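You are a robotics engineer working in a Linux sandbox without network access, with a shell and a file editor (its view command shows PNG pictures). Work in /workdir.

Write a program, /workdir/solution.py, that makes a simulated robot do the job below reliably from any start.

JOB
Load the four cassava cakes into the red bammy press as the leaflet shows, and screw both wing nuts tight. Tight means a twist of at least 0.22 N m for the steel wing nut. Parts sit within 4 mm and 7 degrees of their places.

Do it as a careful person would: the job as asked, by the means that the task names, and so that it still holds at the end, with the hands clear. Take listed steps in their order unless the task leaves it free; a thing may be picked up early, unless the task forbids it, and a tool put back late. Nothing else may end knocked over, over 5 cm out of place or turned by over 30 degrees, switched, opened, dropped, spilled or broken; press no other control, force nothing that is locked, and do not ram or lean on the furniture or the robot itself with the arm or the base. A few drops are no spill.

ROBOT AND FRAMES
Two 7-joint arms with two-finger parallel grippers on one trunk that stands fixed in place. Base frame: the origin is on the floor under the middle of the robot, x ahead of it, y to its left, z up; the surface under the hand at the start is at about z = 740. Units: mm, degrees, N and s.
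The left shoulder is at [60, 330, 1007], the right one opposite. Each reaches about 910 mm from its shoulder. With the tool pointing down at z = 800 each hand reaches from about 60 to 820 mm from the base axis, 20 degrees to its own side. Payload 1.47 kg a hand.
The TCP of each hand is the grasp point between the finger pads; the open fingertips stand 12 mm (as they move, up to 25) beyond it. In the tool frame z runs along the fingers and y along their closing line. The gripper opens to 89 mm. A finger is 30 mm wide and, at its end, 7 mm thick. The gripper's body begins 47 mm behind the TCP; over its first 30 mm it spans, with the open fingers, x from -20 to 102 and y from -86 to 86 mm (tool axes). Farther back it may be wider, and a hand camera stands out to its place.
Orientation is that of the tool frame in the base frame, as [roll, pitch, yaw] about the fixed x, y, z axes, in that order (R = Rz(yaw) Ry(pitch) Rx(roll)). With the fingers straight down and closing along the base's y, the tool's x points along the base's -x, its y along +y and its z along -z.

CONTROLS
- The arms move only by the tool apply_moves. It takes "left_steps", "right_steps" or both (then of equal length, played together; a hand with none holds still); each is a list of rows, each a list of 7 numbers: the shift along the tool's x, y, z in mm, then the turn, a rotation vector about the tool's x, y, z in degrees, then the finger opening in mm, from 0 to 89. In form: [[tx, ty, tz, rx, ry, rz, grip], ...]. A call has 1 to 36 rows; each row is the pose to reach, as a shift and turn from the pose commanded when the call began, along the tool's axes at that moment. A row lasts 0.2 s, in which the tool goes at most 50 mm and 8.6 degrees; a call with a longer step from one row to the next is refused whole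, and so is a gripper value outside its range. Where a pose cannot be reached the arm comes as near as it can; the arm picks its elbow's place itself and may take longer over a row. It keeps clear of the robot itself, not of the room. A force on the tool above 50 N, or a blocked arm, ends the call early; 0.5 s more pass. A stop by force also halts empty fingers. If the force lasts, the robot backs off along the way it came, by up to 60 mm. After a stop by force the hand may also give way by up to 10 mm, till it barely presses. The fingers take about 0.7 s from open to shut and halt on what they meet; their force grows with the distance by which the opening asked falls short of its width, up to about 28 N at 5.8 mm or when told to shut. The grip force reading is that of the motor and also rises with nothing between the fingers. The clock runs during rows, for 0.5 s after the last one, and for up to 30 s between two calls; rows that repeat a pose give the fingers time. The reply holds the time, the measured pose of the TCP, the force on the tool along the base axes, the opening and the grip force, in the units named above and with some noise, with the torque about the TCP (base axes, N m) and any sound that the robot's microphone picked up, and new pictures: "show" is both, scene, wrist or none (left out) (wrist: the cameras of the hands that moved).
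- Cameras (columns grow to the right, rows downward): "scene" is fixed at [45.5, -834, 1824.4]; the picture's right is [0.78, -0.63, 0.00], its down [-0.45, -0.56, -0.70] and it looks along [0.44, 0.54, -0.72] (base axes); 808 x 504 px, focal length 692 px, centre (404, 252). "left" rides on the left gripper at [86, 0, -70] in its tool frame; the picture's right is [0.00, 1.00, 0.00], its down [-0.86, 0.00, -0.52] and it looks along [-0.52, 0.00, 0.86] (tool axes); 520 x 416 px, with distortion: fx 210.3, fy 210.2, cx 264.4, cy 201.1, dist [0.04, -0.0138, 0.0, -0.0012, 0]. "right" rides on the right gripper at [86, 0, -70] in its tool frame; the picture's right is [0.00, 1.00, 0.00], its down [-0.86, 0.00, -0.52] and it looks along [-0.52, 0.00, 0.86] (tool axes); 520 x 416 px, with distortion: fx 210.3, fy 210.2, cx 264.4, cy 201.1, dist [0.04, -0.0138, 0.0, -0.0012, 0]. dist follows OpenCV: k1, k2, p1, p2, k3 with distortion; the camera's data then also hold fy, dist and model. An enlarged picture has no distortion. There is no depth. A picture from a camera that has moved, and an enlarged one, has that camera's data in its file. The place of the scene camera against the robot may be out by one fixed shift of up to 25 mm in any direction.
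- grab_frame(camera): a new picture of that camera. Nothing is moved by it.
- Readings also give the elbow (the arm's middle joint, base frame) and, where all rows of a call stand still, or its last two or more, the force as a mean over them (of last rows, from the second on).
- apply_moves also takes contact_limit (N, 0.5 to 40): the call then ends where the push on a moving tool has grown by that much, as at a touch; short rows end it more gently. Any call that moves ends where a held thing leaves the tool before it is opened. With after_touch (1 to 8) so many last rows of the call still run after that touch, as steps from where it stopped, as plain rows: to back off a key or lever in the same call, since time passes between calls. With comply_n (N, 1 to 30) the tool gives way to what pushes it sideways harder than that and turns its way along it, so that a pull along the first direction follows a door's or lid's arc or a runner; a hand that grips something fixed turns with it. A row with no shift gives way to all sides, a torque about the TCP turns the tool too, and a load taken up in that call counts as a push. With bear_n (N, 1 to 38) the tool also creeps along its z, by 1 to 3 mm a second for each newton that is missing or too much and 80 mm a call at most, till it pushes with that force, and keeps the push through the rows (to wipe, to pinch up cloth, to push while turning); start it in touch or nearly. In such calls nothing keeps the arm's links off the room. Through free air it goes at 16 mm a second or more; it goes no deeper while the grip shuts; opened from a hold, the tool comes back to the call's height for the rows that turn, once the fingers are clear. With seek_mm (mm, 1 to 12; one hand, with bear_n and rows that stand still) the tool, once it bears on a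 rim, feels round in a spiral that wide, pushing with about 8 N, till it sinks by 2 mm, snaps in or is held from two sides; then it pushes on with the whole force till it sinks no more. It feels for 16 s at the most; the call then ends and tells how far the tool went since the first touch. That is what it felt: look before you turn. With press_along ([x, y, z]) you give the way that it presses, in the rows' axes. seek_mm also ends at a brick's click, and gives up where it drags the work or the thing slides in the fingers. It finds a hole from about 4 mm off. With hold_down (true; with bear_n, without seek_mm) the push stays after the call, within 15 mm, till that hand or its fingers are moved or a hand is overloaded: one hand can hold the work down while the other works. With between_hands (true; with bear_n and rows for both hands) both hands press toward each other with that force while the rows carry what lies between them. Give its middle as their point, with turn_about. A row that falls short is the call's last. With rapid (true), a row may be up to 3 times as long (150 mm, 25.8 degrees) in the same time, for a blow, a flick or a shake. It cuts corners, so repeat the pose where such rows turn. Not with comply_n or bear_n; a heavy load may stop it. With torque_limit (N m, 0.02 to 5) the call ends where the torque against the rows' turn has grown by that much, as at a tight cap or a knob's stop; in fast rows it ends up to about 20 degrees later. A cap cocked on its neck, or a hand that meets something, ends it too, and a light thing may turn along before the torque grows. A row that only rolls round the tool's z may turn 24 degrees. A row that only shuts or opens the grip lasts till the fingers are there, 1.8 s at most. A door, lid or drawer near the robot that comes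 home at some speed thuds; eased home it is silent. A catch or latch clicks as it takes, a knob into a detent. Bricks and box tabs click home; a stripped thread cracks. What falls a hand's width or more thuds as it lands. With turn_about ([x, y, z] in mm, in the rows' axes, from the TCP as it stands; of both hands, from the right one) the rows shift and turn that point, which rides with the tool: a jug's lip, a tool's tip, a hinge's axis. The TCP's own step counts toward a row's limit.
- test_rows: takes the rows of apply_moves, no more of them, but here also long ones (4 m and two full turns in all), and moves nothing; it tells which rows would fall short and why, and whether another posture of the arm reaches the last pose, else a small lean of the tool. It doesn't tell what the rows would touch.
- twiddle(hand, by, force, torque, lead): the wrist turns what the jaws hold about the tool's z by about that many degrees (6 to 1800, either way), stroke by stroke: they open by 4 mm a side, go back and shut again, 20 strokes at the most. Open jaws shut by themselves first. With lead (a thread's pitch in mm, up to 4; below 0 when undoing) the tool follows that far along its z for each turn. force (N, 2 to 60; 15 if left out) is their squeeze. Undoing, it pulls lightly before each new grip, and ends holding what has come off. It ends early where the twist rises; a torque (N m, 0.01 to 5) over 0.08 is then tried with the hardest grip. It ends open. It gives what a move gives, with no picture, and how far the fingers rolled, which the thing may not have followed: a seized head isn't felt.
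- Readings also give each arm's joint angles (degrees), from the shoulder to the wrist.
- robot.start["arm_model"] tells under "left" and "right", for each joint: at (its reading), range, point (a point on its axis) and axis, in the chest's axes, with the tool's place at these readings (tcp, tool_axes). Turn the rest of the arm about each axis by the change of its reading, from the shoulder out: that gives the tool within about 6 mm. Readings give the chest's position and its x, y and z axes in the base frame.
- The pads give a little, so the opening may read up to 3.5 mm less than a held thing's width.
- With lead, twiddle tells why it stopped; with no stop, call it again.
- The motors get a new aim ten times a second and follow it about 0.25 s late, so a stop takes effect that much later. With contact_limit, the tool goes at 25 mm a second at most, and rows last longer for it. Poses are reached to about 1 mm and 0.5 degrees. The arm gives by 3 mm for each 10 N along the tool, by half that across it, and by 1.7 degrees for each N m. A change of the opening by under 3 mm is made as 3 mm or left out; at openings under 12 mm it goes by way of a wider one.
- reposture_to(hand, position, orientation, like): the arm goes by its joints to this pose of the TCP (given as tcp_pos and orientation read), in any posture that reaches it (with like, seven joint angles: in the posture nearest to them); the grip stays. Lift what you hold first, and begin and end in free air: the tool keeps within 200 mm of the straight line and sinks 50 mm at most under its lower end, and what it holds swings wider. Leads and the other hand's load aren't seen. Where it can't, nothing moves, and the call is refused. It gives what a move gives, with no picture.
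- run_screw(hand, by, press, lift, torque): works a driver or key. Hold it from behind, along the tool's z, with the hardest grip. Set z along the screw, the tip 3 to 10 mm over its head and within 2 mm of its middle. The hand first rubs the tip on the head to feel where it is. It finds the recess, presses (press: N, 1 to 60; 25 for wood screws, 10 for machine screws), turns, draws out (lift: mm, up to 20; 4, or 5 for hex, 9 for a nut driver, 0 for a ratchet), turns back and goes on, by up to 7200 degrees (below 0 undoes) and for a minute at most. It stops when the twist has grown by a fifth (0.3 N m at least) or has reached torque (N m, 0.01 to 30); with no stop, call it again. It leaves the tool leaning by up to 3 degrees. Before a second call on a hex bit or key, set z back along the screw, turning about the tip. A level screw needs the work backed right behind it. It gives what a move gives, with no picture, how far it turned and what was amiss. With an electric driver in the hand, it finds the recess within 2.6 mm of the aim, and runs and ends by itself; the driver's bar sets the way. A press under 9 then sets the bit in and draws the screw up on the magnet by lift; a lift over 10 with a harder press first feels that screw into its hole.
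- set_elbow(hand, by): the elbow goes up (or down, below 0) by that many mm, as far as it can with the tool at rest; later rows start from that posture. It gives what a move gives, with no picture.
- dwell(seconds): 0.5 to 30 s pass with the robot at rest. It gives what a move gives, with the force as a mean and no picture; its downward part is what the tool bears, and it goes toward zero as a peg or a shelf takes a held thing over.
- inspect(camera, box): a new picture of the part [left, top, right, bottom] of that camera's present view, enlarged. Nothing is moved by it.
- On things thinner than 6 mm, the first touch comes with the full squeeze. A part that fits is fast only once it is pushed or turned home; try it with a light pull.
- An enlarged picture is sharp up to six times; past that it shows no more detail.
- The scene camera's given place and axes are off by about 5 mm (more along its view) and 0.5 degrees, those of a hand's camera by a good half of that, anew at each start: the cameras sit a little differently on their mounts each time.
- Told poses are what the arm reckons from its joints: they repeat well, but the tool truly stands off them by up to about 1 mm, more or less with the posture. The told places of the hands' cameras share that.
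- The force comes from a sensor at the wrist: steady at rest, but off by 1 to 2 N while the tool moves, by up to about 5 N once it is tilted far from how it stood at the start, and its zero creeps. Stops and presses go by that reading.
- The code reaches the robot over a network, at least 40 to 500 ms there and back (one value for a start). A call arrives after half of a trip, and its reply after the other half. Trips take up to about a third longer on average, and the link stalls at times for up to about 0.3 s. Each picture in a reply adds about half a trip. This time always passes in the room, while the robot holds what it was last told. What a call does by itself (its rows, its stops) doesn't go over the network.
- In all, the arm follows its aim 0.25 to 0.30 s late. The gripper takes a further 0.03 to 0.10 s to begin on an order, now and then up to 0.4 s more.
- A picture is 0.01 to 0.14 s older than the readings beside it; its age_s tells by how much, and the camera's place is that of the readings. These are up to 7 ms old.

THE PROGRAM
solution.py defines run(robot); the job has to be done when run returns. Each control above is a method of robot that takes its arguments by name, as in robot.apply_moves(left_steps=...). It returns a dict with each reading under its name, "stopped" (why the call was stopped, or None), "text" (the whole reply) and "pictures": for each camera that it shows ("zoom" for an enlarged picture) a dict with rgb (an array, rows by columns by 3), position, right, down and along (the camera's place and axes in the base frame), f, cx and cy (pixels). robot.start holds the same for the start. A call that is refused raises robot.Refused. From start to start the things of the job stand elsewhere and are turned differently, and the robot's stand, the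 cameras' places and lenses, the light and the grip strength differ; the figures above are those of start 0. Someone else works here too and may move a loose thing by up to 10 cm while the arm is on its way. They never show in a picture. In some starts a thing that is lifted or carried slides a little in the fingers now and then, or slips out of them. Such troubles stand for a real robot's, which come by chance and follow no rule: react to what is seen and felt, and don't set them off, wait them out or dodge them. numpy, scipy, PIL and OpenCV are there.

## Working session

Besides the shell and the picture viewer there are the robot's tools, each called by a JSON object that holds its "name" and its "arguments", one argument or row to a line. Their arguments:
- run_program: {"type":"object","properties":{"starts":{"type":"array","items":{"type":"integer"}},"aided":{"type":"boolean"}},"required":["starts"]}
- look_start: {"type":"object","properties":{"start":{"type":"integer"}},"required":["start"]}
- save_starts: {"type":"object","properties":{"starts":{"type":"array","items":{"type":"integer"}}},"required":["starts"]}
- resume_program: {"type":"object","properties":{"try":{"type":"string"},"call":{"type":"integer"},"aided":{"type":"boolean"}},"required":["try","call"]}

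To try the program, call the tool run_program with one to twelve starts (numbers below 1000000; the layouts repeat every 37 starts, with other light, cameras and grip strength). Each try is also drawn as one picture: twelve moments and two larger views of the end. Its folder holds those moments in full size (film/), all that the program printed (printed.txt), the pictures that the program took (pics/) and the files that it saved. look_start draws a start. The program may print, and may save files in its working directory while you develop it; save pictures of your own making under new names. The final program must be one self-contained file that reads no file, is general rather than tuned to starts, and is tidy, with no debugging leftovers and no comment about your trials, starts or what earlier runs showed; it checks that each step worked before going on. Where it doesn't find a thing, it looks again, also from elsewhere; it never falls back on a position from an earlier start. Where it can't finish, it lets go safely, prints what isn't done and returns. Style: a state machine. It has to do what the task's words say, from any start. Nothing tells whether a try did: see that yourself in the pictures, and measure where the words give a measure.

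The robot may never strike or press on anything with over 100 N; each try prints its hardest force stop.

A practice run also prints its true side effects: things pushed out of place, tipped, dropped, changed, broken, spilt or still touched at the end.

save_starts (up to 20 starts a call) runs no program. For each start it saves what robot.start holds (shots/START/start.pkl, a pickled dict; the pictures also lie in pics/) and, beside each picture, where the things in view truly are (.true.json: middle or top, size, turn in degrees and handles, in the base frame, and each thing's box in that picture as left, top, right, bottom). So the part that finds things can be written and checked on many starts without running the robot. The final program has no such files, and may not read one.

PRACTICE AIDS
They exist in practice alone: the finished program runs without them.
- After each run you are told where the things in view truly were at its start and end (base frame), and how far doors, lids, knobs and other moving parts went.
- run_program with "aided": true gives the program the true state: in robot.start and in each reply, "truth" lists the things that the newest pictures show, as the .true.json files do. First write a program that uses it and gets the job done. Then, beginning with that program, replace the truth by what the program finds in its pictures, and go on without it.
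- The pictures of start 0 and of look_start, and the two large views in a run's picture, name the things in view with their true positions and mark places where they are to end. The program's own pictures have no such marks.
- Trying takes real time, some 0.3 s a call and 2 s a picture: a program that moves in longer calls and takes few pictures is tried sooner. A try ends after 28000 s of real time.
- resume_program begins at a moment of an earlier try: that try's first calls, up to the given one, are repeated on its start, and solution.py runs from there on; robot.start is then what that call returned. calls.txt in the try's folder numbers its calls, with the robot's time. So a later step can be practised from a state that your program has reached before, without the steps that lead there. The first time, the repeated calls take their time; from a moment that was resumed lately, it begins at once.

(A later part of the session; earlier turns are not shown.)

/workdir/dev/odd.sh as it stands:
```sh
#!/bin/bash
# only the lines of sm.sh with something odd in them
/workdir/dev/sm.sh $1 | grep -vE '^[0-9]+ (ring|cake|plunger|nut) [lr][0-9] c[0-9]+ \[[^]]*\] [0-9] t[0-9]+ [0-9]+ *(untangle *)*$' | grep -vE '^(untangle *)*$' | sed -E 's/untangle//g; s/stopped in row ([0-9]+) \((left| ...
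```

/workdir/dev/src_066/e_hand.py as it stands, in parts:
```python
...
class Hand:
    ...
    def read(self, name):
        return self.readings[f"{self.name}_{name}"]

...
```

```bash
cd /workdir; dev/odd.sh 067 | grep -vE '^[0-9]+ missing \[\] *$' | sed -E 's/turn@[0-9]+:[0-9]+\/[0-9-]+[TF] ?//g; s/@[0-9]+ stud 0\.[89][^;]*; ?//g; s/@[0-9]+ stud 1\.0[^;]*; ?//g; s/@[0-9]+ wiggled[^;]*; ?/wig /g' | cut -c1-230
```

```text
== /workdir/runs/067_start8001
96 cake r0 c16 [609 -500 755 ] 0 t0 0 slot@114:cake0,0.79 NUDGE@114 @117 nudged: height -0.6; 
171 plunger r3 c19 [727 -59 760 ] 0 t10 10 held@178:0.92,[-2, -1, 9],1.2 
226 bar r0 c19 [440 -100 749 ] 0 t0 0 @229 stud 0.78 72 [-0.59 -1.05 -0. ]; wig 
243 nut lN c41 [683 209 749] 91 t5 58 @250 TROUBLE LEFT r6; SEARCH@252 slot@254:nut0,0.0 slot@254:nut1,0.0 
254 nut rN c67 [748 -318 749] 91 t0 58 @261 TROUBLE LEFT r29; SEARCH@263 slot@265:nut0,0.0 slot@265:nut1,0.0 
265 nut l1 c1 [452 -165 751 ] 0 t0 0 lowered:@279[0.1, -0.4, 1.9] sought:@280[-0.1, 0.7, -0.9] 
283 nut lN c112 [715 217 748] 89 t0 59 held@296:0.39,[4, 1, 2],27.7 
300 nut lN c53 [660 178 747] 122 t0 1 held@310:0.83,[0, 0, 1],122.9 
315 nut lN c158 [627 192 748] 123 t30 58 held@323:0.92,[-2, 0, 3],33.8 
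328 nut l0 c28 [634 194 751 ] 0 t30 30 REVIEW@520 slot@522:bar0,0.63
== /workdir/runs/067_start8002
67 ring l3 c23 [746 187 758 ] 0 t30 30 @75 TROUBLE the fingers missed the ring; SEARCH@77 slot@79:ring2,0.0 slot@79:ring3,0.0 
79 ring l3 c24 [789 16 758 ] 0 t30 30 held@87:0.9,[1, 0, 3],1.6 
142 cake r1 c16 [631 -580 755 ] 0 t0 0 slot@159:cake1,0.71 NUDGE@159 @162 nudged: height -0.6; 
237 bar r0 c20 [483 -139 749 ] 0 t0 0 wig 
270 nut lN c42 [627 147 748] 90 t5 58 held@279:0.86,[-1, 1, 0],26.5 
284 nut r1 c13 [606 143 751 ] 0 t5 5 REVIEW@488 slot@491:bar0,0.73
== /workdir/runs/067_start8004
114 cake r3 c17 [528 -508 755 ] 0 t0 0 @122 TROUBLE LEFT r18; 
197 plunger r2 c19 [667 -313 760 ] 0 t10 10 held@204:0.83,[1, 0, 5],1.9 
228 bar r0 c20 [464 -232 749 ] 0 t0 0 wig slot@247:bar0,0.7 
260 nut lN c102 [716 -4 749 ] 90 t10 10 
264 nut lN c81 [717 -4 749] 90 t10 22 held@271:0.88,[-1, 1, 1],121.5 
276 nut lN c113 [588 87 748] 91 t5 59 held@284:0.84,[-1, 1, 1],31.1 
289 nut r0 c1 [597 83 751 ] 0 t0 0 REVIEW@453
== /workdir/runs/067_start8005
163 plunger r0 c19 [742 -236 760 ] 0 t10 10 held@170:0.88,[0, 0, 6],2.2 
219 bar r0 c18 [532 -153 749 ] 0 t0 0 wig 
240 nut r0 c11 [780 -326 751 ] 0 t5 5 sought:@250[0.0, -0.2, -1.2] 
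253 nut lN c102 [855 147 748] 89 t45 12 held@262:0.85,[0, 1, 1],126.3 
267 nut lN c114 [603 163 749 ] 92 t5 59 held@276:0.86,[-2, 0, 1],30.9 
281 nut l1 c11 [609 162 751 ] 0 t0 0 sought:@292[-0.2, 0.1, -0.7] REVIEW@480 slot@483:bar0,0.66
== /workdir/runs/067_start8006
37 ring l3 c15 [712 216 758 ] 0 t5 5 lowered:@49[0.8, -0.3, 7.1] wig 
88 ring r0 c19 [700 23 758 ] 0 t10 10 lowered:@97[0.5, -0.9, 6.4] wig 
233 bar r0 c19 [440 -225 749 ] 0 t0 0 wig 
254 nut rN c53 [496 -470 749] 92 t5 58 @264 TROUBLE the fingers missed the nut; SEARCH@266 slot@268:nut0,0.0 slot@268:nut1,0.0 
268 nut lN c151 [768 101 748] 89 t10 61 held@277:0.86,[-1, 0, 0],36.9 
282 nut rN c128 [551 -440 748] 91 t0 59 held@291:0.84,[-1, -1, 2],33.5 
311 nut lN c113 [609 104 749] 90 t5 59 held@321:0.87,[-2, 0, 0],29.9 
326 nut r0 c1 [595 84 751 ] 0 t0 0 REVIEW@488
== /workdir/runs/067_start8008
182 plunger r0 c21 [760 -50 760 ] 0 t20 20 lowered:@191[0.1, -0.0, 13.0] wig 
212 plunger l3 c20 [718 128 760 ] 0 t10 10 @218 TROUBLE the fingers missed the plunger; SEARCH@220 tgt@222:0.0,[0.0, 0.0, 0.0] slot@222:plunger3,0.0 
237 bar r0 c20 [452 -43 749 ] 0 t0 0 wig slot@259:bar0,0.73 
276 nut rN c58 [778 -410 749] 94 t10 58 held@285:0.82,[1, -1, 1],21.3 
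290 nut r0 c4 [489 -141 751 ] 0 t0 0 REVIEW@494 slot@498:bar0,0.69
== /workdir/runs/067_start8009
35 ring l2 c15 [747 243 758 ] 0 t5 5 pick@38:[0, 0, 0]False 
226 bar r0 c20 [412 -184 749 ] 0 t0 0 wig 
247 nut rN c44 [684 -329 748] 90 t5 58 held@256:0.88,[1, 0, 0],27.1 
280 nut lN c41 [508 264 748] 92 t10 58 held@288:0.82,[-2, 0, 1],20.1 
293 nut r0 c5 [538 161 751 ] 0 t0 0 REVIEW@489
== /workdir/runs/067_start8029
63 ring l1 c15 [706 251 758 ] 0 t5 5 held@71:0.89,[0, -1, 6],0.6 
227 bar r0 c18 [468 -139 749 ] 0 t0 0 wig 
263 nut l1 c7 [727 121 751 ] 0 t10 10 REVIEW@442 slot@445:bar0,0.74
== /workdir/runs/067_start8031
93 cake r2 c16 [560 -435 755 ] 0 t0 0 slot@111:cake2,0.6 NUDGE@111 @116 nudged: height 15.4; @119 nudged: height -0.4; 
121 cake r1 c16 [630 -472 755 ] 0 t0 0 @130 TROUBLE LEFT r9; held@131:0.26,[-15, 0, -5],23.1 SEARCH@133 tgt@135:0.0,[0.0, 0.0, 0.0] slot@135:cake0,0.0 tgt@135:0.0,[0.0, 0.0, 0.0] slot@135:cake1,0.0 tgt@135:0.0,[0.0, 0.0, 0.0] slot
155 cake r0 c16 [522 -506 755 ] 0 t0 0 @166 TROUBLE the fingers missed the cake; SEARCH@168 tgt@170:0.0,[0.0, 0.0, 0.0] slot@170:cake0,0.0 tgt@170:0.0,[0.0, 0.0, 0.0] slot@170:cake1,0.0 
228 plunger l2 c20 [744 119 760 ] 0 t10 10 tgt@236:0.87,[-0.1, 3.7, 0.2] 
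244 plunger l3 c19 [686 31 760 ] 0 t10 10 held@251:0.8,[0, 0, 0],3.4 
258 bar r0 c18 [429 -226 749 ] 0 t0 0 wig 
295 nut lN c133 [748 173 748] 86 t5 59 pick@299:[0, 0, 0]False 
299 nut lN c47 [759 193 749] 91 t10 58 held@306:0.86,[-1, 0, 1],20.6 
311 nut l1 c4 [598 158 751 ] 0 t0 0 REVIEW@496
== /workdir/runs/067_start8032
93 cake r2 c16 [558 -415 755 ] 0 t0 0 @103 TROUBLE LEFT r17; held@106:0.78,[1, 0, 4],0.4 
208 plunger l3 c19 [676 85 760 ] 0 t10 10 @216 TROUBLE LEFT r5; SEARCH@218 slot@220:plunger3,0.72 
235 bar r0 c18 [472 4 749 ] 0 t0 0 held@248:0.92,[0, 1, 3],1.3 wig slot@258:bar0,0.7 
274 nut lN c74 [824 306 748] 92 t20 42 held@284:0.8,[0, -1, 2],28.0 
289 nut l1 c0 [622 233 751 ] 0 t0 0 REVIEW@463 slot@465:bar0,0.67
== /workdir/runs/067_start8034
35 ring l2 c19 [725 122 758 ] 0 t20 20 @41 TROUBLE the fingers missed the ring; SEARCH@43 slot@45:ring0,0.0 slot@45:ring1,0.45 slot@45:ring2,0.57 slot@45:ring3,0.32 
193 plunger r1 c24 [735 -277 760 ] 0 t5 5 @199 TROUBLE LEFT r5; SEARCH@201 slot@203:plunger1,0.33 tgt@203:0.55,[-0.6, 0.8, -0.1] slot@203:plunger2,0.0 tgt@203:0.0,[0.0, 0.0, 0.0] slot@203:plunger3,0.0 
245 bar r0 c19 [531 -96 749 ] 0 t0 0 wig 
281 nut lN c40 [616 164 749] 91 t5 58 held@290:0.78,[-2, -1, 0],26.2 
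295 nut l1 c10 [609 161 751 ] 0 t0 0 REVIEW@465 slot@468:bar0,0.66
== /workdir/runs/067_start8035
35 ring l3 c15 [593 247 758 ] 0 t5 5 lowered:@47[0.3, -0.3, 7.1] wig 
224 bar r0 c20 [467 -304 749 ] 0 t0 0 wig slot@245:bar0,0.64 
258 nut rN c38 [484 -146 749] 91 t5 58 held@265:0.86,[0, 0, 2],27.0 
270 nut r1 c0 [417 -94 751 ] 0 t0 0 sought:@283[0.2, -1.1, -1.2] REVIEW@429 slot@431:bar0,0.71
```

```bash
cd /workdir && grep -E '^\[[0-9]+\] (==|#)' runs/067_start8032/log.txt | awk '{n=substr($1,2)+0; if(n>=216 && n<236) print substr($0,1,130)}' | head -12; cat > /tmp/t8.py <<'E'
import re,glob,numpy as np
# in-slot fits made in the search state (slot nearly always empty) against those made in the check state
rows={}
for R in glob.glob('/workdir/runs/0[4-6]*'):
    try: L=open(R+'/log.txt').read().splitlines()
    except: continue
    st=None
    for l in L:
        w=l.split()
        if len(w)>2 and w[1]=='==': st=w[2]
        if '# in slot' in l and w[4] in('ring','plunger','nut','cake'):
            v=[float(x) for x in l[l.index('[',2)+1:l.rindex(']')].split()]
            rows.setdefault((w[4],st),[]).append((float(w[6]),int(w[7]),np.hypot(*v[:2]),abs(v[2]),float(w[-1]),R[-13:]+w[0]))
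TH={"ring": (0.6,130), "cake": (0.82,25), "plunger": (0.65,90), "nut": (0.6,100)}
for k in sorted(rows):
    a=np.array([r[:5] for r in rows[k]]); q,c=TH[k[0]]
    print(k,len(a),'q pct',np.percentile(a[:,0],[1,5,50,95,99]).round(2),'n pct',np.percentile(a[:,1],[1,5,50]).round())
    if k[1]=='search':
        print('   ',[(r[0],r[1],round(r[2],1),r[5]) for r in rows[k] if r[0]>q and r[1]>c][:14])
E
python /tmp/t8.py
```

```text
[216] # TROUBLE stopped in row 5 (left hand): the held thing left the tool; the commanded pose is now the measured one
[216] == recover real 507
[218] == search real 509
[220] # target 0.62 56 [-1.02 -0.6   0.02]
[220] # in slot plunger 3 0.72 69 [0.4  0.61 0.77] lean 0.2
[220] # missing []
[220] == choose real 512
[220] # move plunger left 3 21 [675.18  88.2  760.  ] 0 tilt 10 10
[220] == fetch real 512
[222] # pick shift [-0.38  0.36  0.  ] [0. 0. 0.] gap 8.6
[225] == carry real 521
[226] == set_in real 525
('cake', 'check') 476 q pct [0.54 0.94 1.   1.   1.  ] n pct [34. 37. 40.]
('cake', 'search') 364 q pct [0.   0.   0.   0.52 0.7 ] n pct [0. 0. 0.]
    [(0.83, 58, np.float64(2.5), '061_start7021[176]')]
('nut', 'check') 210 q pct [0.83 0.86 0.91 0.95 0.96] n pct [135. 135. 135.]
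('nut', 'search') 41 q pct [0.   0.   0.   0.47 0.81] n pct [0. 0. 0.]
    [(0.89, 149, np.float64(0.8), '046_start4002[352]')]
('plunger', 'check') 462 q pct [0.82 0.86 0.93 0.97 0.99] n pct [105. 111. 127.]
('plunger', 'search') 116 q pct [0.   0.   0.32 0.61 0.71] n pct [  0.   0. 114.]
    []
('ring', 'check') 499 q pct [0.83 0.87 0.91 0.94 0.98] n pct [185. 199. 208.]
('ring', 'search') 266 q pct [0.   0.   0.21 0.52 0.66] n pct [ 0.  0. 60.]
    [(0.61, 181, np.float64(5.1), '047_start5036[66]')]
```

{"name": "run_program", "arguments": {
  "starts": [8013,8014,8015,8017,8019,8021,8023,8049,8053,8055,8057,8059],
  "aided": true
}}

```text
start 8013: the program ran to its end; ended at 1053 s after 494 calls; force stops 0; side effects: none; picture: runs/068_start8013/film.png
truly, at the start (base frame, mm): press ring middle [523.0, 328.0, 758.0], turned -143.0 degrees; cassava cake middle [559.0, -328.0, 755.0], turned -59.0 degrees; wooden plunger middle [754.0, 226.0, 760.0], turned -177.0 degrees; press ring middle [546.0, 230.0, 758.0], turned -82.0 degrees; cassava cake middle [600.0, -397.0, 755.0], turned -59.0 degrees; wooden plunger middle [698.0, 100.0, 760.0], turned -69.0 degrees; press ring middle [677.0, 333.0, 758.0], turned 37.0 degrees; cassava cake middle [627.0, -287.0, 755.0], turned -59.0 degrees; wooden plunger middle [762.0, -101.0, 760.0], turned -115.0 degrees; press ring middle [658.0, 204.0, 758.0], turned -109.0 degrees; cassava cake middle [668.0, -356.0, 755.0], turned -59.0 degrees; wooden plunger middle [738.0, -159.0, 760.0], turned -113.0 degrees; press bar middle [391.0, 27.0, 749.0], turned -120.0 degrees; steel wing nut middle [624.0, 284.0, 749.0], turned -91.0 degrees; steel wing nut middle [749.0, -247.0, 751.0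], turned -109.0 degrees; blue enamel tray middle [614.0, -342.0, 746.0], turned -59.0 degrees
truly, at the end (base frame, mm): press ring middle [628.0, 65.0, 778.0], turned -173.0 degrees; wooden plunger middle [627.0, -69.0, 802.0], turned 153.0 degrees; press ring middle [628.0, -2.0, 778.0], turned -101.0 degrees; wooden plunger middle [628.0, -3.0, 802.0], turned -81.0 degrees; press ring middle [628.0, -134.0, 778.0], turned -3.0 degrees; wooden plunger middle [627.0, -134.0, 802.0], turned -115.0 degrees; press ring middle [628.0, -69.0, 778.0], turned -136.0 degrees; cassava cake middle [630.0, -134.0, 771.0], turned -40.0 degrees; wooden plunger middle [629.0, 64.0, 802.0], turned -93.0 degrees; press bar middle [628.0, -36.0, 831.0], turned -90.0 degrees; steel wing nut middle [628.0, 118.0, 851.0], turned 65.0 degrees; steel wing nut middle [628.0, -188.0, 851.0], turned -6.0 degrees; leaflet middle [927.0, -35.0, 873.0], turned -90.0 degrees
Step 'carry' did not work out: stopped in row 10 (left hand): the held thing left the tool; the commanded pose is now the measured one
Step 'fetch' did not work out: the fingers missed the nut
Step 'carry' did not work out: stopped in row 7 (left hand): the held thing left the tool; the commanded pose is now the measured one
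The press is loaded and both nuts are tight.
real 1186 1087 calls 494

start 8014: the program ran to its end; ended at 969 s after 475 calls; force stops 0; side effects: none; picture: runs/068_start8014/film.png
truly, at the start (base frame, mm): press ring middle [603.0, 9.0, 758.0], turned 52.0 degrees; cassava cake middle [596.0, -573.0, 755.0], turned -105.0 degrees; wooden plunger middle [508.0, -104.0, 760.0], turned -61.0 degrees; press ring middle [791.0, 38.0, 758.0], turned -75.0 degrees; cassava cake middle [576.0, -651.0, 755.0], turned -105.0 degrees; wooden plunger middle [686.0, -181.0, 760.0], turned -73.0 degrees; press ring middle [399.0, 12.0, 758.0], turned -125.0 degrees; cassava cake middle [674.0, -594.0, 755.0], turned -105.0 degrees; wooden plunger middle [721.0, -299.0, 760.0], turned -107.0 degrees; press ring middle [662.0, -91.0, 758.0], turned 98.0 degrees; cassava cake middle [653.0, -671.0, 755.0], turned -105.0 degrees; wooden plunger middle [682.0, -391.0, 760.0], turned -86.0 degrees; press bar middle [413.0, -335.0, 749.0], turned -67.0 degrees; steel wing nut middle [554.0, 147.0, 749.0], turned 170.0 degrees; steel wing nut middle [720.0, -473.0, 751.0], turned -99.0 degrees
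truly, at the end (base frame, mm): press ring middle [593.0, -315.0, 778.0], turned 21.0 degrees; wooden plunger middle [595.0, -249.0, 802.0], turned -80.0 degrees; press ring middle [594.0, -250.0, 778.0], turned -113.0 degrees; wooden plunger middle [594.0, -381.0, 802.0], turned -96.0 degrees; press ring middle [593.0, -380.0, 778.0], turned -176.0 degrees; cassava cake middle [594.0, -381.0, 771.0], turned -93.0 degrees; wooden plunger middle [594.0, -316.0, 802.0], turned -109.0 degrees; press ring middle [593.0, -183.0, 778.0], turned 98.0 degrees; wooden plunger middle [593.0, -182.0, 802.0], turned -67.0 degrees; press bar middle [594.0, -283.0, 831.0], turned -90.0 degrees; steel wing nut middle [593.0, -130.0, 851.0], turned 63.0 degrees; steel wing nut middle [593.0, -436.0, 851.0], turned 6.0 degrees; leaflet middle [892.0, -283.0, 873.0], turned -90.0 degrees
The press is loaded and both nuts are tight.
real 1112 1026 calls 475

start 8015: the program ran to its end; ended at 1077 s after 478 calls; force stops 0; side effects: none; picture: runs/068_start8015/film.png
truly, at the start (base frame, mm): press ring middle [679.0, 25.0, 758.0], turned 89.0 degrees; cassava cake middle [598.0, -587.0, 755.0], turned -63.0 degrees; wooden plunger middle [747.0, -84.0, 760.0], turned -76.0 degrees; press ring middle [399.0, 18.0, 758.0], turned -90.0 degrees; cassava cake middle [635.0, -658.0, 755.0], turned -63.0 degrees; wooden plunger middle [551.0, -349.0, 760.0], turned -90.0 degrees; press ring middle [769.0, 111.0, 758.0], turned -159.0 degrees; cassava cake middle [669.0, -550.0, 755.0], turned -63.0 degrees; wooden plunger middle [801.0, 2.0, 760.0], turned 123.0 degrees; press ring middle [631.0, 140.0, 758.0], turned 176.0 degrees; cassava cake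 middle [706.0, -621.0, 755.0], turned -63.0 degrees; wooden plunger middle [746.0, -398.0, 760.0], turned -76.0 degrees; press bar middle [409.0, -270.0, 749.0], turned 69.0 degrees; steel wing nut middle [517.0, -78.0, 749.0], turned 172.0 degrees; steel wing nut middle [530.0, -427.0, 749.0], turned 122.0 degrees
truly, at the end (base frame, mm): press ring middle [628.0, -347.0, 778.0], turned 48.0 degrees; wooden plunger middle [628.0, -151.0, 802.0], turned -75.0 degrees; press ring middle [629.0, -281.0, 778.0], turned -129.0 degrees; wooden plunger middle [629.0, -281.0, 802.0], turned -79.0 degrees; press ring middle [629.0, -150.0, 778.0], turned 173.0 degrees; wooden plunger middle [629.0, -215.0, 802.0], turned 103.0 degrees; press ring middle [629.0, -215.0, 778.0], turned 107.0 degrees; wooden plunger middle [628.0, -348.0, 802.0], turned -66.0 degrees; press bar middle [627.0, -247.0, 831.0], turned 90.0 degrees; steel wing nut middle [628.0, -400.0, 851.0], turned -125.0 degrees; steel wing nut middle [628.0, -94.0, 851.0], turned -50.0 degrees; leaflet middle [927.0, -247.0, 873.0], turned -90.0 degrees
The press is loaded and both nuts are tight.
real 1200 1108 calls 478

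start 8017: the program ran to its end; ended at 955 s after 461 calls; force stops 0; side effects: none; picture: runs/068_start8017/film.png
truly, at the start (base frame, mm): press ring middle [489.0, 183.0, 758.0], turned 176.0 degrees; cassava cake middle [657.0, -374.0, 755.0], turned -120.0 degrees; wooden plunger middle [718.0, 21.0, 760.0], turned -101.0 degrees; press ring middle [428.0, 319.0, 758.0], turned 27.0 degrees; cassava cake middle [617.0, -443.0, 755.0], turned -120.0 degrees; wooden plunger middle [741.0, -65.0, 760.0], turned -95.0 degrees; press ring middle [723.0, 292.0, 758.0], turned 134.0 degrees; cassava cake middle [726.0, -414.0, 755.0], turned -120.0 degrees; wooden plunger middle [769.0, -140.0, 760.0], turned -56.0 degrees; press ring middle [630.0, 123.0, 758.0], turned -144.0 degrees; cassava cake middle [686.0, -484.0, 755.0], turned -120.0 degrees; wooden plunger middle [481.0, -345.0, 760.0], turned -143.0 degrees; press bar middle [492.0, -68.0, 749.0], turned -77.0 degrees; steel wing nut middle [735.0, 101.0, 749.0], turned -1.0 degrees; steel wing nut middle [711.0, -263.0, 751.0], turned -85.0 degrees
truly, at the end (base frame, mm): press ring middle [629.0, -139.0, 778.0], turned 147.0 degrees; cassava cake middle [629.0, -74.0, 771.0], turned -93.0 degrees; wooden plunger middle [629.0, -73.0, 802.0], turned -111.0 degrees; press ring middle [630.0, -205.0, 778.0], turned -57.0 degrees; cassava cake middle [630.0, -206.0, 771.0], turned -98.0 degrees; wooden plunger middle [629.0, -5.0, 802.0], turned -85.0 degrees; press ring middle [628.0, -73.0, 778.0], turned 105.0 degrees; cassava cake middle [628.0, -6.0, 771.0], turned -86.0 degrees; wooden plunger middle [630.0, -139.0, 802.0], turned -56.0 degrees; press ring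 middle [629.0, -6.0, 778.0], turned -149.0 degrees; wooden plunger middle [631.0, -205.0, 802.0], turned -132.0 degrees; press bar middle [628.0, -107.0, 831.0], turned -90.0 degrees; steel wing nut middle [628.0, 47.0, 851.0], turned -96.0 degrees; steel wing nut middle [628.0, -259.0, 851.0], turned 36.0 degrees; leaflet middle [927.0, -106.0, 873.0], turned -90.0 degrees; blue enamel tray middle [671.0, -429.0, 746.0], turned -120.0 degrees
The press is loaded and both nuts are tight.
real 1087 1014 calls 461

start 8019: the program ran to its end; ended at 999 s after 479 calls; force stops 0; side effects: none; picture: runs/068_start8019/film.png
truly, at the start (base frame, mm): press ring middle [582.0, 161.0, 758.0], turned 144.0 degrees; cassava cake middle [621.0, -491.0, 755.0], turned -108.0 degrees; wooden plunger middle [632.0, 19.0, 760.0], turned 74.0 degrees; press ring middle [822.0, 117.0, 758.0], turned -111.0 degrees; cassava cake middle [596.0, -567.0, 755.0], turned -108.0 degrees; wooden plunger middle [711.0, -163.0, 760.0], turned -95.0 degrees; press ring middle [402.0, 66.0, 758.0], turned -177.0 degrees; cassava cake middle [697.0, -516.0, 755.0], turned -108.0 degrees; wooden plunger middle [677.0, -228.0, 760.0], turned -74.0 degrees; press ring middle [677.0, 120.0, 758.0], turned -121.0 degrees; cassava cake middle [671.0, -592.0, 755.0], turned -108.0 degrees; wooden plunger middle [699.0, -337.0, 760.0], turned -96.0 degrees; press bar middle [437.0, -210.0, 749.0], turned -122.0 degrees; steel wing nut middle [719.0, 62.0, 749.0], turned -154.0 degrees; steel wing nut middle [473.0, -404.0, 749.0], turned 108.0 degrees
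truly, at the end (base frame, mm): press ring middle [593.0, -311.0, 778.0], turned 85.0 degrees; wooden plunger middle [593.0, -111.0, 802.0], turned 63.0 degrees; press ring middle [593.0, -244.0, 778.0], turned -157.0 degrees; wooden plunger middle [593.0, -178.0, 802.0], turned -95.0 degrees; press ring middle [593.0, -178.0, 778.0], turned 154.0 degrees; wooden plunger middle [593.0, -310.0, 802.0], turned -84.0 degrees; press ring middle [592.0, -112.0, 778.0], turned -142.0 degrees; wooden plunger middle [593.0, -244.0, 802.0], turned -86.0 degrees; press bar middle [594.0, -213.0, 831.0], turned -90.0 degrees; steel wing nut middle [593.0, -365.0, 851.0], turned 149.0 degrees; steel wing nut middle [593.0, -59.0, 852.0], turned 159.0 degrees; leaflet middle [892.0, -212.0, 873.0], turned -90.0 degrees
Step 'carry' did not work out: stopped in row 7 (left hand): the held thing left the tool; the commanded pose is now the measured one
Step 'carry' did not work out: stopped in row 5 (right hand): the held thing left the tool; the commanded pose is now the measured one
The press is loaded and both nuts are tight.
real 1184 1069 calls 479

start 8021: the program ran to its end; ended at 1194 s after 535 calls; force stops 0; side effects: none; picture: runs/068_start8021/film.png
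truly, at the start (base frame, mm): press ring middle [536.0, 304.0, 758.0], turned 58.0 degrees; cassava cake middle [540.0, -380.0, 755.0], turned -101.0 degrees; wooden plunger middle [681.0, 68.0, 760.0], turned -93.0 degrees; press ring middle [493.0, 115.0, 758.0], turned 102.0 degrees; cassava cake middle [525.0, -458.0, 755.0], turned -101.0 degrees; wooden plunger middle [705.0, -35.0, 760.0], turned -119.0 degrees; press ring middle [633.0, 263.0, 758.0], turned -95.0 degrees; cassava cake middle [618.0, -394.0, 755.0], turned -101.0 degrees; wooden plunger middle [722.0, -107.0, 760.0], turned -80.0 degrees; press ring middle [721.0, 195.0, 758.0], turned -110.0 degrees; cassava cake middle [604.0, -473.0, 755.0], turned -101.0 degrees; wooden plunger middle [718.0, -221.0, 760.0], turned -91.0 degrees; press bar middle [445.0, -80.0, 749.0], turned -75.0 degrees; steel wing nut middle [592.0, 201.0, 749.0], turned -19.0 degrees; steel wing nut middle [400.0, -258.0, 749.0], turned 30.0 degrees
truly, at the end (base frame, mm): press ring middle [593.0, -38.0, 778.0], turned 29.0 degrees; cassava cake middle [592.0, 29.0, 771.0], turned -60.0 degrees; wooden plunger middle [594.0, -104.0, 802.0], turned -104.0 degrees; press ring middle [593.0, -170.0, 778.0], turned 67.0 degrees; cassava cake middle [594.0, -170.0, 771.0], turned -64.0 degrees; wooden plunger middle [593.0, -38.0, 802.0], turned -118.0 degrees; press ring middle [593.0, -103.0, 778.0], turned -124.0 degrees; cassava cake middle [594.0, -103.0, 771.0], turned -80.0 degrees; wooden plunger middle [593.0, -171.0, 802.0], turned -77.0 degrees; press ring middle [592.0, 29.0, 778.0], turned -129.0 degrees; cassava cake middle [594.0, -39.0, 771.0], turned -66.0 degrees; wooden plunger middle [593.0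, 30.0, 802.0], turned -71.0 degrees; press bar middle [594.0, -70.0, 831.0], turned -90.0 degrees; steel wing nut middle [593.0, 82.0, 851.0], turned -92.0 degrees; steel wing nut middle [593.0, -224.0, 851.0], turned 73.0 degrees; leaflet middle [892.0, -71.0, 873.0], turned -90.0 degrees
Step 'fetch' did not work out: the fingers missed the plunger
The press is loaded and both nuts are tight.
real 1371 1260 calls 535

start 8023: the program ran to its end; ended at 927 s after 451 calls; force stops 0; side effects: none; picture: runs/068_start8023/film.png
truly, at the start (base frame, mm): press ring middle [591.0, 259.0, 758.0], turned 53.0 degrees; cassava cake middle [546.0, -465.0, 755.0], turned -117.0 degrees; wooden plunger middle [650.0, 118.0, 760.0], turned 41.0 degrees; press ring middle [594.0, 66.0, 758.0], turned 156.0 degrees; cassava cake middle [510.0, -536.0, 755.0], turned -117.0 degrees; wooden plunger middle [711.0, 9.0, 760.0], turned 111.0 degrees; press ring middle [750.0, 139.0, 758.0], turned 172.0 degrees; cassava cake middle [617.0, -500.0, 755.0], turned -117.0 degrees; wooden plunger middle [684.0, -227.0, 760.0], turned -98.0 degrees; press ring middle [432.0, 122.0, 758.0], turned -47.0 degrees; cassava cake middle [582.0, -572.0, 755.0], turned -117.0 degrees; wooden plunger middle [707.0, -334.0, 760.0], turned -97.0 degrees; press bar middle [489.0, -143.0, 749.0], turned -87.0 degrees; steel wing nut middle [533.0, 162.0, 749.0], turned -26.0 degrees; steel wing nut middle [669.0, -389.0, 751.0], turned -57.0 degrees
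truly, at the end (base frame, mm): press ring middle [594.0, -114.0, 778.0], turned 24.0 degrees; wooden plunger middle [595.0, -114.0, 802.0], turned 21.0 degrees; press ring middle [593.0, -245.0, 778.0], turned 126.0 degrees; wooden plunger middle [594.0, -178.0, 802.0], turned 102.0 degrees; press ring middle [594.0, -178.0, 778.0], turned 141.0 degrees; wooden plunger middle [593.0, -245.0, 802.0], turned -98.0 degrees; press ring middle [592.0, -310.0, 778.0], turned -96.0 degrees; wooden plunger middle [592.0, -310.0, 802.0], turned -97.0 degrees; press bar middle [594.0, -212.0, 831.0], turned -90.0 degrees; steel wing nut middle [593.0, -365.0, 851.0], turned 9.0 degrees; steel wing nut middle [593.0, -59.0, 851.0], turned -37.0 degrees; leaflet middle [892.0, -212.0, 873.0], turned -90.0 degrees; blue enamel tray middle [564.0, -518.0, 746.0], turned -117.0 degrees
Step 'fetch' did not work out: the fingers missed the ring
The press is loaded and both nuts are tight.
real 1084 1011 calls 451

start 8049: the program ran to its end; ended at 1047 s after 481 calls; force stops 0; side effects: none; picture: runs/068_start8049/film.png
truly, at the start (base frame, mm): press ring middle [641.0, 151.0, 758.0], turned -132.0 degrees; cassava cake middle [609.0, -557.0, 755.0], turned -79.0 degrees; wooden plunger middle [511.0, 89.0, 760.0], turned 175.0 degrees; press ring middle [767.0, 22.0, 758.0], turned 40.0 degrees; cassava cake middle [624.0, -635.0, 755.0], turned -79.0 degrees; wooden plunger middle [715.0, -128.0, 760.0], turned -64.0 degrees; press ring middle [758.0, 126.0, 758.0], turned -67.0 degrees; cassava cake middle [687.0, -541.0, 755.0], turned -79.0 degrees; wooden plunger middle [761.0, -314.0, 760.0], turned -76.0 degrees; press ring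 middle [640.0, 15.0, 758.0], turned 127.0 degrees; cassava cake middle [703.0, -620.0, 755.0], turned -79.0 degrees; wooden plunger middle [704.0, -375.0, 760.0], turned -119.0 degrees; press bar middle [453.0, -242.0, 749.0], turned 130.0 degrees; steel wing nut middle [528.0, -22.0, 749.0], turned 91.0 degrees; steel wing nut middle [452.0, -379.0, 749.0], turned -147.0 degrees
truly, at the end (base frame, mm): press ring middle [629.0, -347.0, 778.0], turned 162.0 degrees; wooden plunger middle [630.0, -347.0, 802.0], turned 134.0 degrees; press ring middle [628.0, -148.0, 778.0], turned 71.0 degrees; wooden plunger middle [629.0, -149.0, 802.0], turned -65.0 degrees; press ring middle [629.0, -215.0, 778.0], turned -94.0 degrees; wooden plunger middle [628.0, -215.0, 802.0], turned -66.0 degrees; press ring middle [629.0, -280.0, 778.0], turned 98.0 degrees; wooden plunger middle [630.0, -279.0, 802.0], turned -110.0 degrees; press bar middle [629.0, -248.0, 831.0], turned 90.0 degrees; steel wing nut middle [628.0, -400.0, 851.0], turned 29.0 degrees; steel wing nut middle [628.0, -94.0, 851.0], turned -156.0 degrees; leaflet middle [917.0, -213.0, 873.0], turned -88.0 degrees
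The press is loaded and both nuts are tight.
real 1199 1133 calls 481

start 8053: the program ran to its end; ended at 676 s after 343 calls; force stops 1, the hardest at 59 N; side effects: none; picture: runs/068_start8053/film.png
truly, at the start (base frame, mm): press ring middle [626.0, 76.0, 758.0], turned -134.0 degrees; cassava cake middle [551.0, -521.0, 755.0], turned -85.0 degrees; wooden plunger middle [516.0, 42.0, 760.0], turned -4.0 degrees; press ring middle [681.0, -7.0, 758.0], turned -40.0 degrees; cassava cake middle [558.0, -601.0, 755.0], turned -85.0 degrees; wooden plunger middle [670.0, -167.0, 760.0], turned -117.0 degrees; press ring middle [712.0, 150.0, 758.0], turned -155.0 degrees; cassava cake middle [631.0, -514.0, 755.0], turned -85.0 degrees; wooden plunger middle [663.0, -273.0, 760.0], turned -100.0 degrees; press ring middle [634.0, 215.0, 758.0], turned 175.0 degrees; cassava cake middle [638.0, -594.0, 755.0], turned -85.0 degrees; wooden plunger middle [676.0, -361.0, 760.0], turned -90.0 degrees; press bar middle [455.0, -238.0, 749.0], turned -64.0 degrees; steel wing nut middle [749.0, 73.0, 749.0], turned 129.0 degrees; steel wing nut middle [709.0, -429.0, 751.0], turned -95.0 degrees
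truly, at the end (base frame, mm): press ring middle [594.0, -246.0, 778.0], turned 178.0 degrees; wooden plunger middle [564.0, 88.0, 760.0], turned -4.0 degrees; press ring middle [595.0, -311.0, 784.0], turned -61.0 degrees; cassava cake middle [598.0, -310.0, 771.0], turned -19.0 degrees; wooden plunger middle [594.0, -113.0, 802.0], turned -106.0 degrees; press ring middle [594.0, -180.0, 778.0], turned -176.0 degrees; wooden plunger middle [595.0, -180.0, 802.0], turned -90.0 degrees; press ring middle [594.0, -113.0, 778.0], turned 146.0 degrees; wooden plunger middle [595.0, -245.0, 802.0], turned -81.0 degrees; press bar middle [455.0, -238.0, 749.0], turned -64.0 degrees; steel wing nut middle [749.0, 73.0, 749.0], turned 129.0 degrees; steel wing nut middle [709.0, -429.0, 751.0], turned -95.0 degrees; blue enamel tray middle [595.0, -557.0, 746.0], turned -85.0 degrees
Not done: ring 1 is not in its place; plunger 1 is not in its place; bar 1 is not in its place; nut 1 is not in its place; nut 2 is not in its place; nut 1 is not down and tight; nut 2 is not down and tight.
real 814 689 calls 343

start 8055: the program ran to its end; ended at 1089 s after 499 calls; force stops 0; side effects: none; picture: runs/068_start8055/film.png
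truly, at the start (base frame, mm): press ring middle [622.0, 154.0, 758.0], turned 35.0 degrees; cassava cake middle [607.0, -588.0, 755.0], turned -101.0 degrees; wooden plunger middle [464.0, -14.0, 760.0], turned -16.0 degrees; press ring middle [674.0, -64.0, 758.0], turned -36.0 degrees; cassava cake middle [592.0, -666.0, 755.0], turned -101.0 degrees; wooden plunger middle [683.0, -247.0, 760.0], turned -93.0 degrees; press ring middle [391.0, 63.0, 758.0], turned 136.0 degrees; cassava cake middle [686.0, -603.0, 755.0], turned -101.0 degrees; wooden plunger middle [671.0, -346.0, 760.0], turned -101.0 degrees; press ring middle [545.0, 36.0, 758.0], turned 153.0 degrees; cassava cake middle [670.0, -682.0, 755.0], turned -101.0 degrees; wooden plunger middle [707.0, -406.0, 760.0], turned -78.0 degrees; press bar middle [467.0, -245.0, 749.0], turned -105.0 degrees; steel wing nut middle [591.0, -37.0, 749.0], turned 123.0 degrees; steel wing nut middle [534.0, -477.0, 749.0], turned 52.0 degrees
truly, at the end (base frame, mm): press ring middle [593.0, -183.0, 778.0], turned 35.0 degrees; wooden plunger middle [595.0, -316.0, 802.0], turned -56.0 degrees; press ring middle [594.0, -382.0, 778.0], turned -65.0 degrees; wooden plunger middle [593.0, -183.0, 802.0], turned -83.0 degrees; press ring middle [594.0, -316.0, 778.0], turned 87.0 degrees; wooden plunger middle [595.0, -250.0, 802.0], turned -90.0 degrees; press ring middle [594.0, -250.0, 778.0], turned 124.0 degrees; wooden plunger middle [595.0, -382.0, 802.0], turned -78.0 degrees; press bar middle [592.0, -283.0, 831.0], turned -90.0 degrees; steel wing nut middle [593.0, -436.0, 851.0], turned -142.0 degrees; steel wing nut middle [593.0, -130.0, 851.0], turned -81.0 degrees; leaflet middle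 [871.0, -273.0, 873.0], turned -84.0 degrees
The press is loaded and both nuts are tight.
real 1239 1149 calls 499

start 8057: the program ran to its end; ended at 1137 s after 481 calls; force stops 0; side effects: none; picture: runs/068_start8057/film.png
truly, at the start (base frame, mm): press ring middle [425.0, 64.0, 758.0], turned 3.0 degrees; cassava cake middle [555.0, -454.0, 755.0], turned -83.0 degrees; wooden plunger middle [755.0, 161.0, 760.0], turned -115.0 degrees; press ring middle [529.0, 133.0, 758.0], turned 163.0 degrees; cassava cake middle [564.0, -533.0, 755.0], turned -83.0 degrees; wooden plunger middle [469.0, -25.0, 760.0], turned 13.0 degrees; press ring middle [671.0, 182.0, 758.0], turned 55.0 degrees; cassava cake middle [634.0, -444.0, 755.0], turned -83.0 degrees; wooden plunger middle [667.0, -178.0, 760.0], turned -116.0 degrees; press ring middle [712.0, 255.0, 758.0], turned -50.0 degrees; cassava cake middle [644.0, -524.0, 755.0], turned -83.0 degrees; wooden plunger middle [400.0, -282.0, 760.0], turned 55.0 degrees; press bar middle [405.0, -126.0, 749.0], turned 138.0 degrees; steel wing nut middle [695.0, 86.0, 749.0], turned -95.0 degrees; steel wing nut middle [702.0, -341.0, 751.0], turned -96.0 degrees
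truly, at the end (base frame, mm): press ring middle [594.0, -240.0, 778.0], turned -36.0 degrees; cassava cake middle [594.0, -43.0, 771.0], turned -42.0 degrees; wooden plunger middle [594.0, -43.0, 802.0], turned -135.0 degrees; press ring middle [594.0, -174.0, 778.0], turned 118.0 degrees; wooden plunger middle [596.0, -175.0, 802.0], turned -7.0 degrees; press ring middle [593.0, -43.0, 778.0], turned 36.0 degrees; cassava cake middle [594.0, -239.0, 771.0], turned -59.0 degrees; wooden plunger middle [594.0, -109.0, 802.0], turned -106.0 degrees; press ring middle [593.0, -109.0, 778.0], turned -81.0 degrees; cassava cake middle [593.0, -109.0, 771.0], turned -50.0 degrees; wooden plunger middle [595.0, -240.0, 802.0], turned 55.0 degrees; press bar middle [593.0, -141.0, 831.0], turned 90.0 degrees; steel wing nut middle [593.0, 12.0, 852.0], turned -5.0 degrees; steel wing nut middle [593.0, -294.0, 851.0], turned -27.0 degrees; leaflet middle [878.0, -75.0, 873.0], turned -98.0 degrees
The press is loaded and both nuts are tight.
real 1296 1197 calls 481

start 8059: the program ran to its end; ended at 933 s after 437 calls; force stops 0; side effects: none; picture: runs/068_start8059/film.png
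truly, at the start (base frame, mm): press ring middle [572.0, 122.0, 758.0], turned -143.0 degrees; cassava cake middle [585.0, -500.0, 755.0], turned -78.0 degrees; wooden plunger middle [696.0, -71.0, 760.0], turned -67.0 degrees; press ring middle [359.0, -10.0, 758.0], turned 99.0 degrees; cassava cake middle [602.0, -578.0, 755.0], turned -78.0 degrees; wooden plunger middle [741.0, -154.0, 760.0], turned -63.0 degrees; press ring middle [688.0, 107.0, 758.0], turned 131.0 degrees; cassava cake middle [663.0, -483.0, 755.0], turned -78.0 degrees; wooden plunger middle [696.0, -228.0, 760.0], turned -65.0 degrees; press ring middle [617.0, 3.0, 758.0], turned -118.0 degrees; cassava cake middle [680.0, -561.0, 755.0], turned -78.0 degrees; wooden plunger middle [690.0, -330.0, 760.0], turned -83.0 degrees; press bar middle [479.0, -183.0, 749.0], turned -106.0 degrees; steel wing nut middle [507.0, 168.0, 749.0], turned -97.0 degrees; steel wing nut middle [732.0, -409.0, 751.0], turned -98.0 degrees
truly, at the end (base frame, mm): press ring middle [593.0, -312.0, 778.0], turned 171.0 degrees; cassava cake middle [591.0, -112.0, 771.0], turned -38.0 degrees; wooden plunger middle [594.0, -311.0, 802.0], turned -87.0 degrees; press ring middle [594.0, -245.0, 778.0], turned 58.0 degrees; wooden plunger middle [593.0, -112.0, 802.0], turned -53.0 degrees; press ring middle [592.0, -113.0, 778.0], turned 115.0 degrees; cassava cake middle [594.0, -313.0, 771.0], turned -58.0 degrees; wooden plunger middle [592.0, -177.0, 802.0], turned -56.0 degrees; press ring middle [592.0, -178.0, 778.0], turned -118.0 degrees; cassava cake middle [595.0, -246.0, 771.0], turned -44.0 degrees; wooden plunger middle [595.0, -245.0, 802.0], turned -73.0 degrees; press bar middle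 [593.0, -213.0, 831.0], turned -90.0 degrees; steel wing nut middle [593.0, -365.0, 851.0], turned 159.0 degrees; steel wing nut middle [593.0, -59.0, 851.0], turned -118.0 degrees; leaflet middle [896.0, -216.0, 873.0], turned -90.0 degrees
The press is loaded and both nuts are tight.
real 1116 1029 calls 437
```

```bash
cd /workdir; dev/odd.sh 068_start8053 | cut -c1-420; grep -n -E 'force on the tool (rose|was|exce|above)|above 50|over 50' runs/068_start8053/log.txt | cut -c1-300; grep -o 'stopped in[^;]*' runs/068_start8053/log.txt | sed -E 's/[0-9.]+/N/g' | sort | uniq -c
```

```text
== /workdir/runs/068_start8053
36 missing [] 
143 cake r0 c16 [558 -601 755 ] 0 t0 0 slot@161:cake0,0.42 NUDGE@161 @167 nudged: height 17.3; @170 nudged: height 16.0; @173 nudged: height 0.0; 
216 plunger r0 c20 [516 42 760 ] 0 t5 5 tgt@223:0.3,[4.1, 1.3, 0.9] @223 new goal None [564.68 87.55 784.27] 3; 
254 missing ['ring'] 
275 missing [] 
295 missing [] 
315 missing [] 
339 missing []
      5 stopped in row N (right hand): the force on the tool changed by as much as was asked
      1 stopped in row N (right hand): the force on the tool passed its limit at N N (the readings are from after the stop)
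```

```bash
cd /workdir; ls; grep -n 'passed its limit' runs/068_start8053/log.txt | cut -c1-300; wc -l src/*
```

```text
__pycache__
dev
pics
runs
shots
solution.py
src
start0
tmp_a.py
tmp_b.py
view
279:[171] r apply 24 {'bear_n': 3.5} t341 [574.0, -314.8, 806.6] [179.8, -3.2, 14.3] F [-0.1, 1.8, 1.2] op 0.0 0.0 21.8 q [4, 20, -2, 121, 2, 36, -14] stopped in row 24 (right hand): the force on the tool passed its limit at 59 N (the readings are from after the stop); the commanded pose is now the 
   134 src/a_head.py
   212 src/b_shapes.py
   177 src/c_view.py
   497 src/d_world.py
   314 src/e_hand.py
   332 src/f_plan.py
   617 src/g_job.py
  2283 total
```

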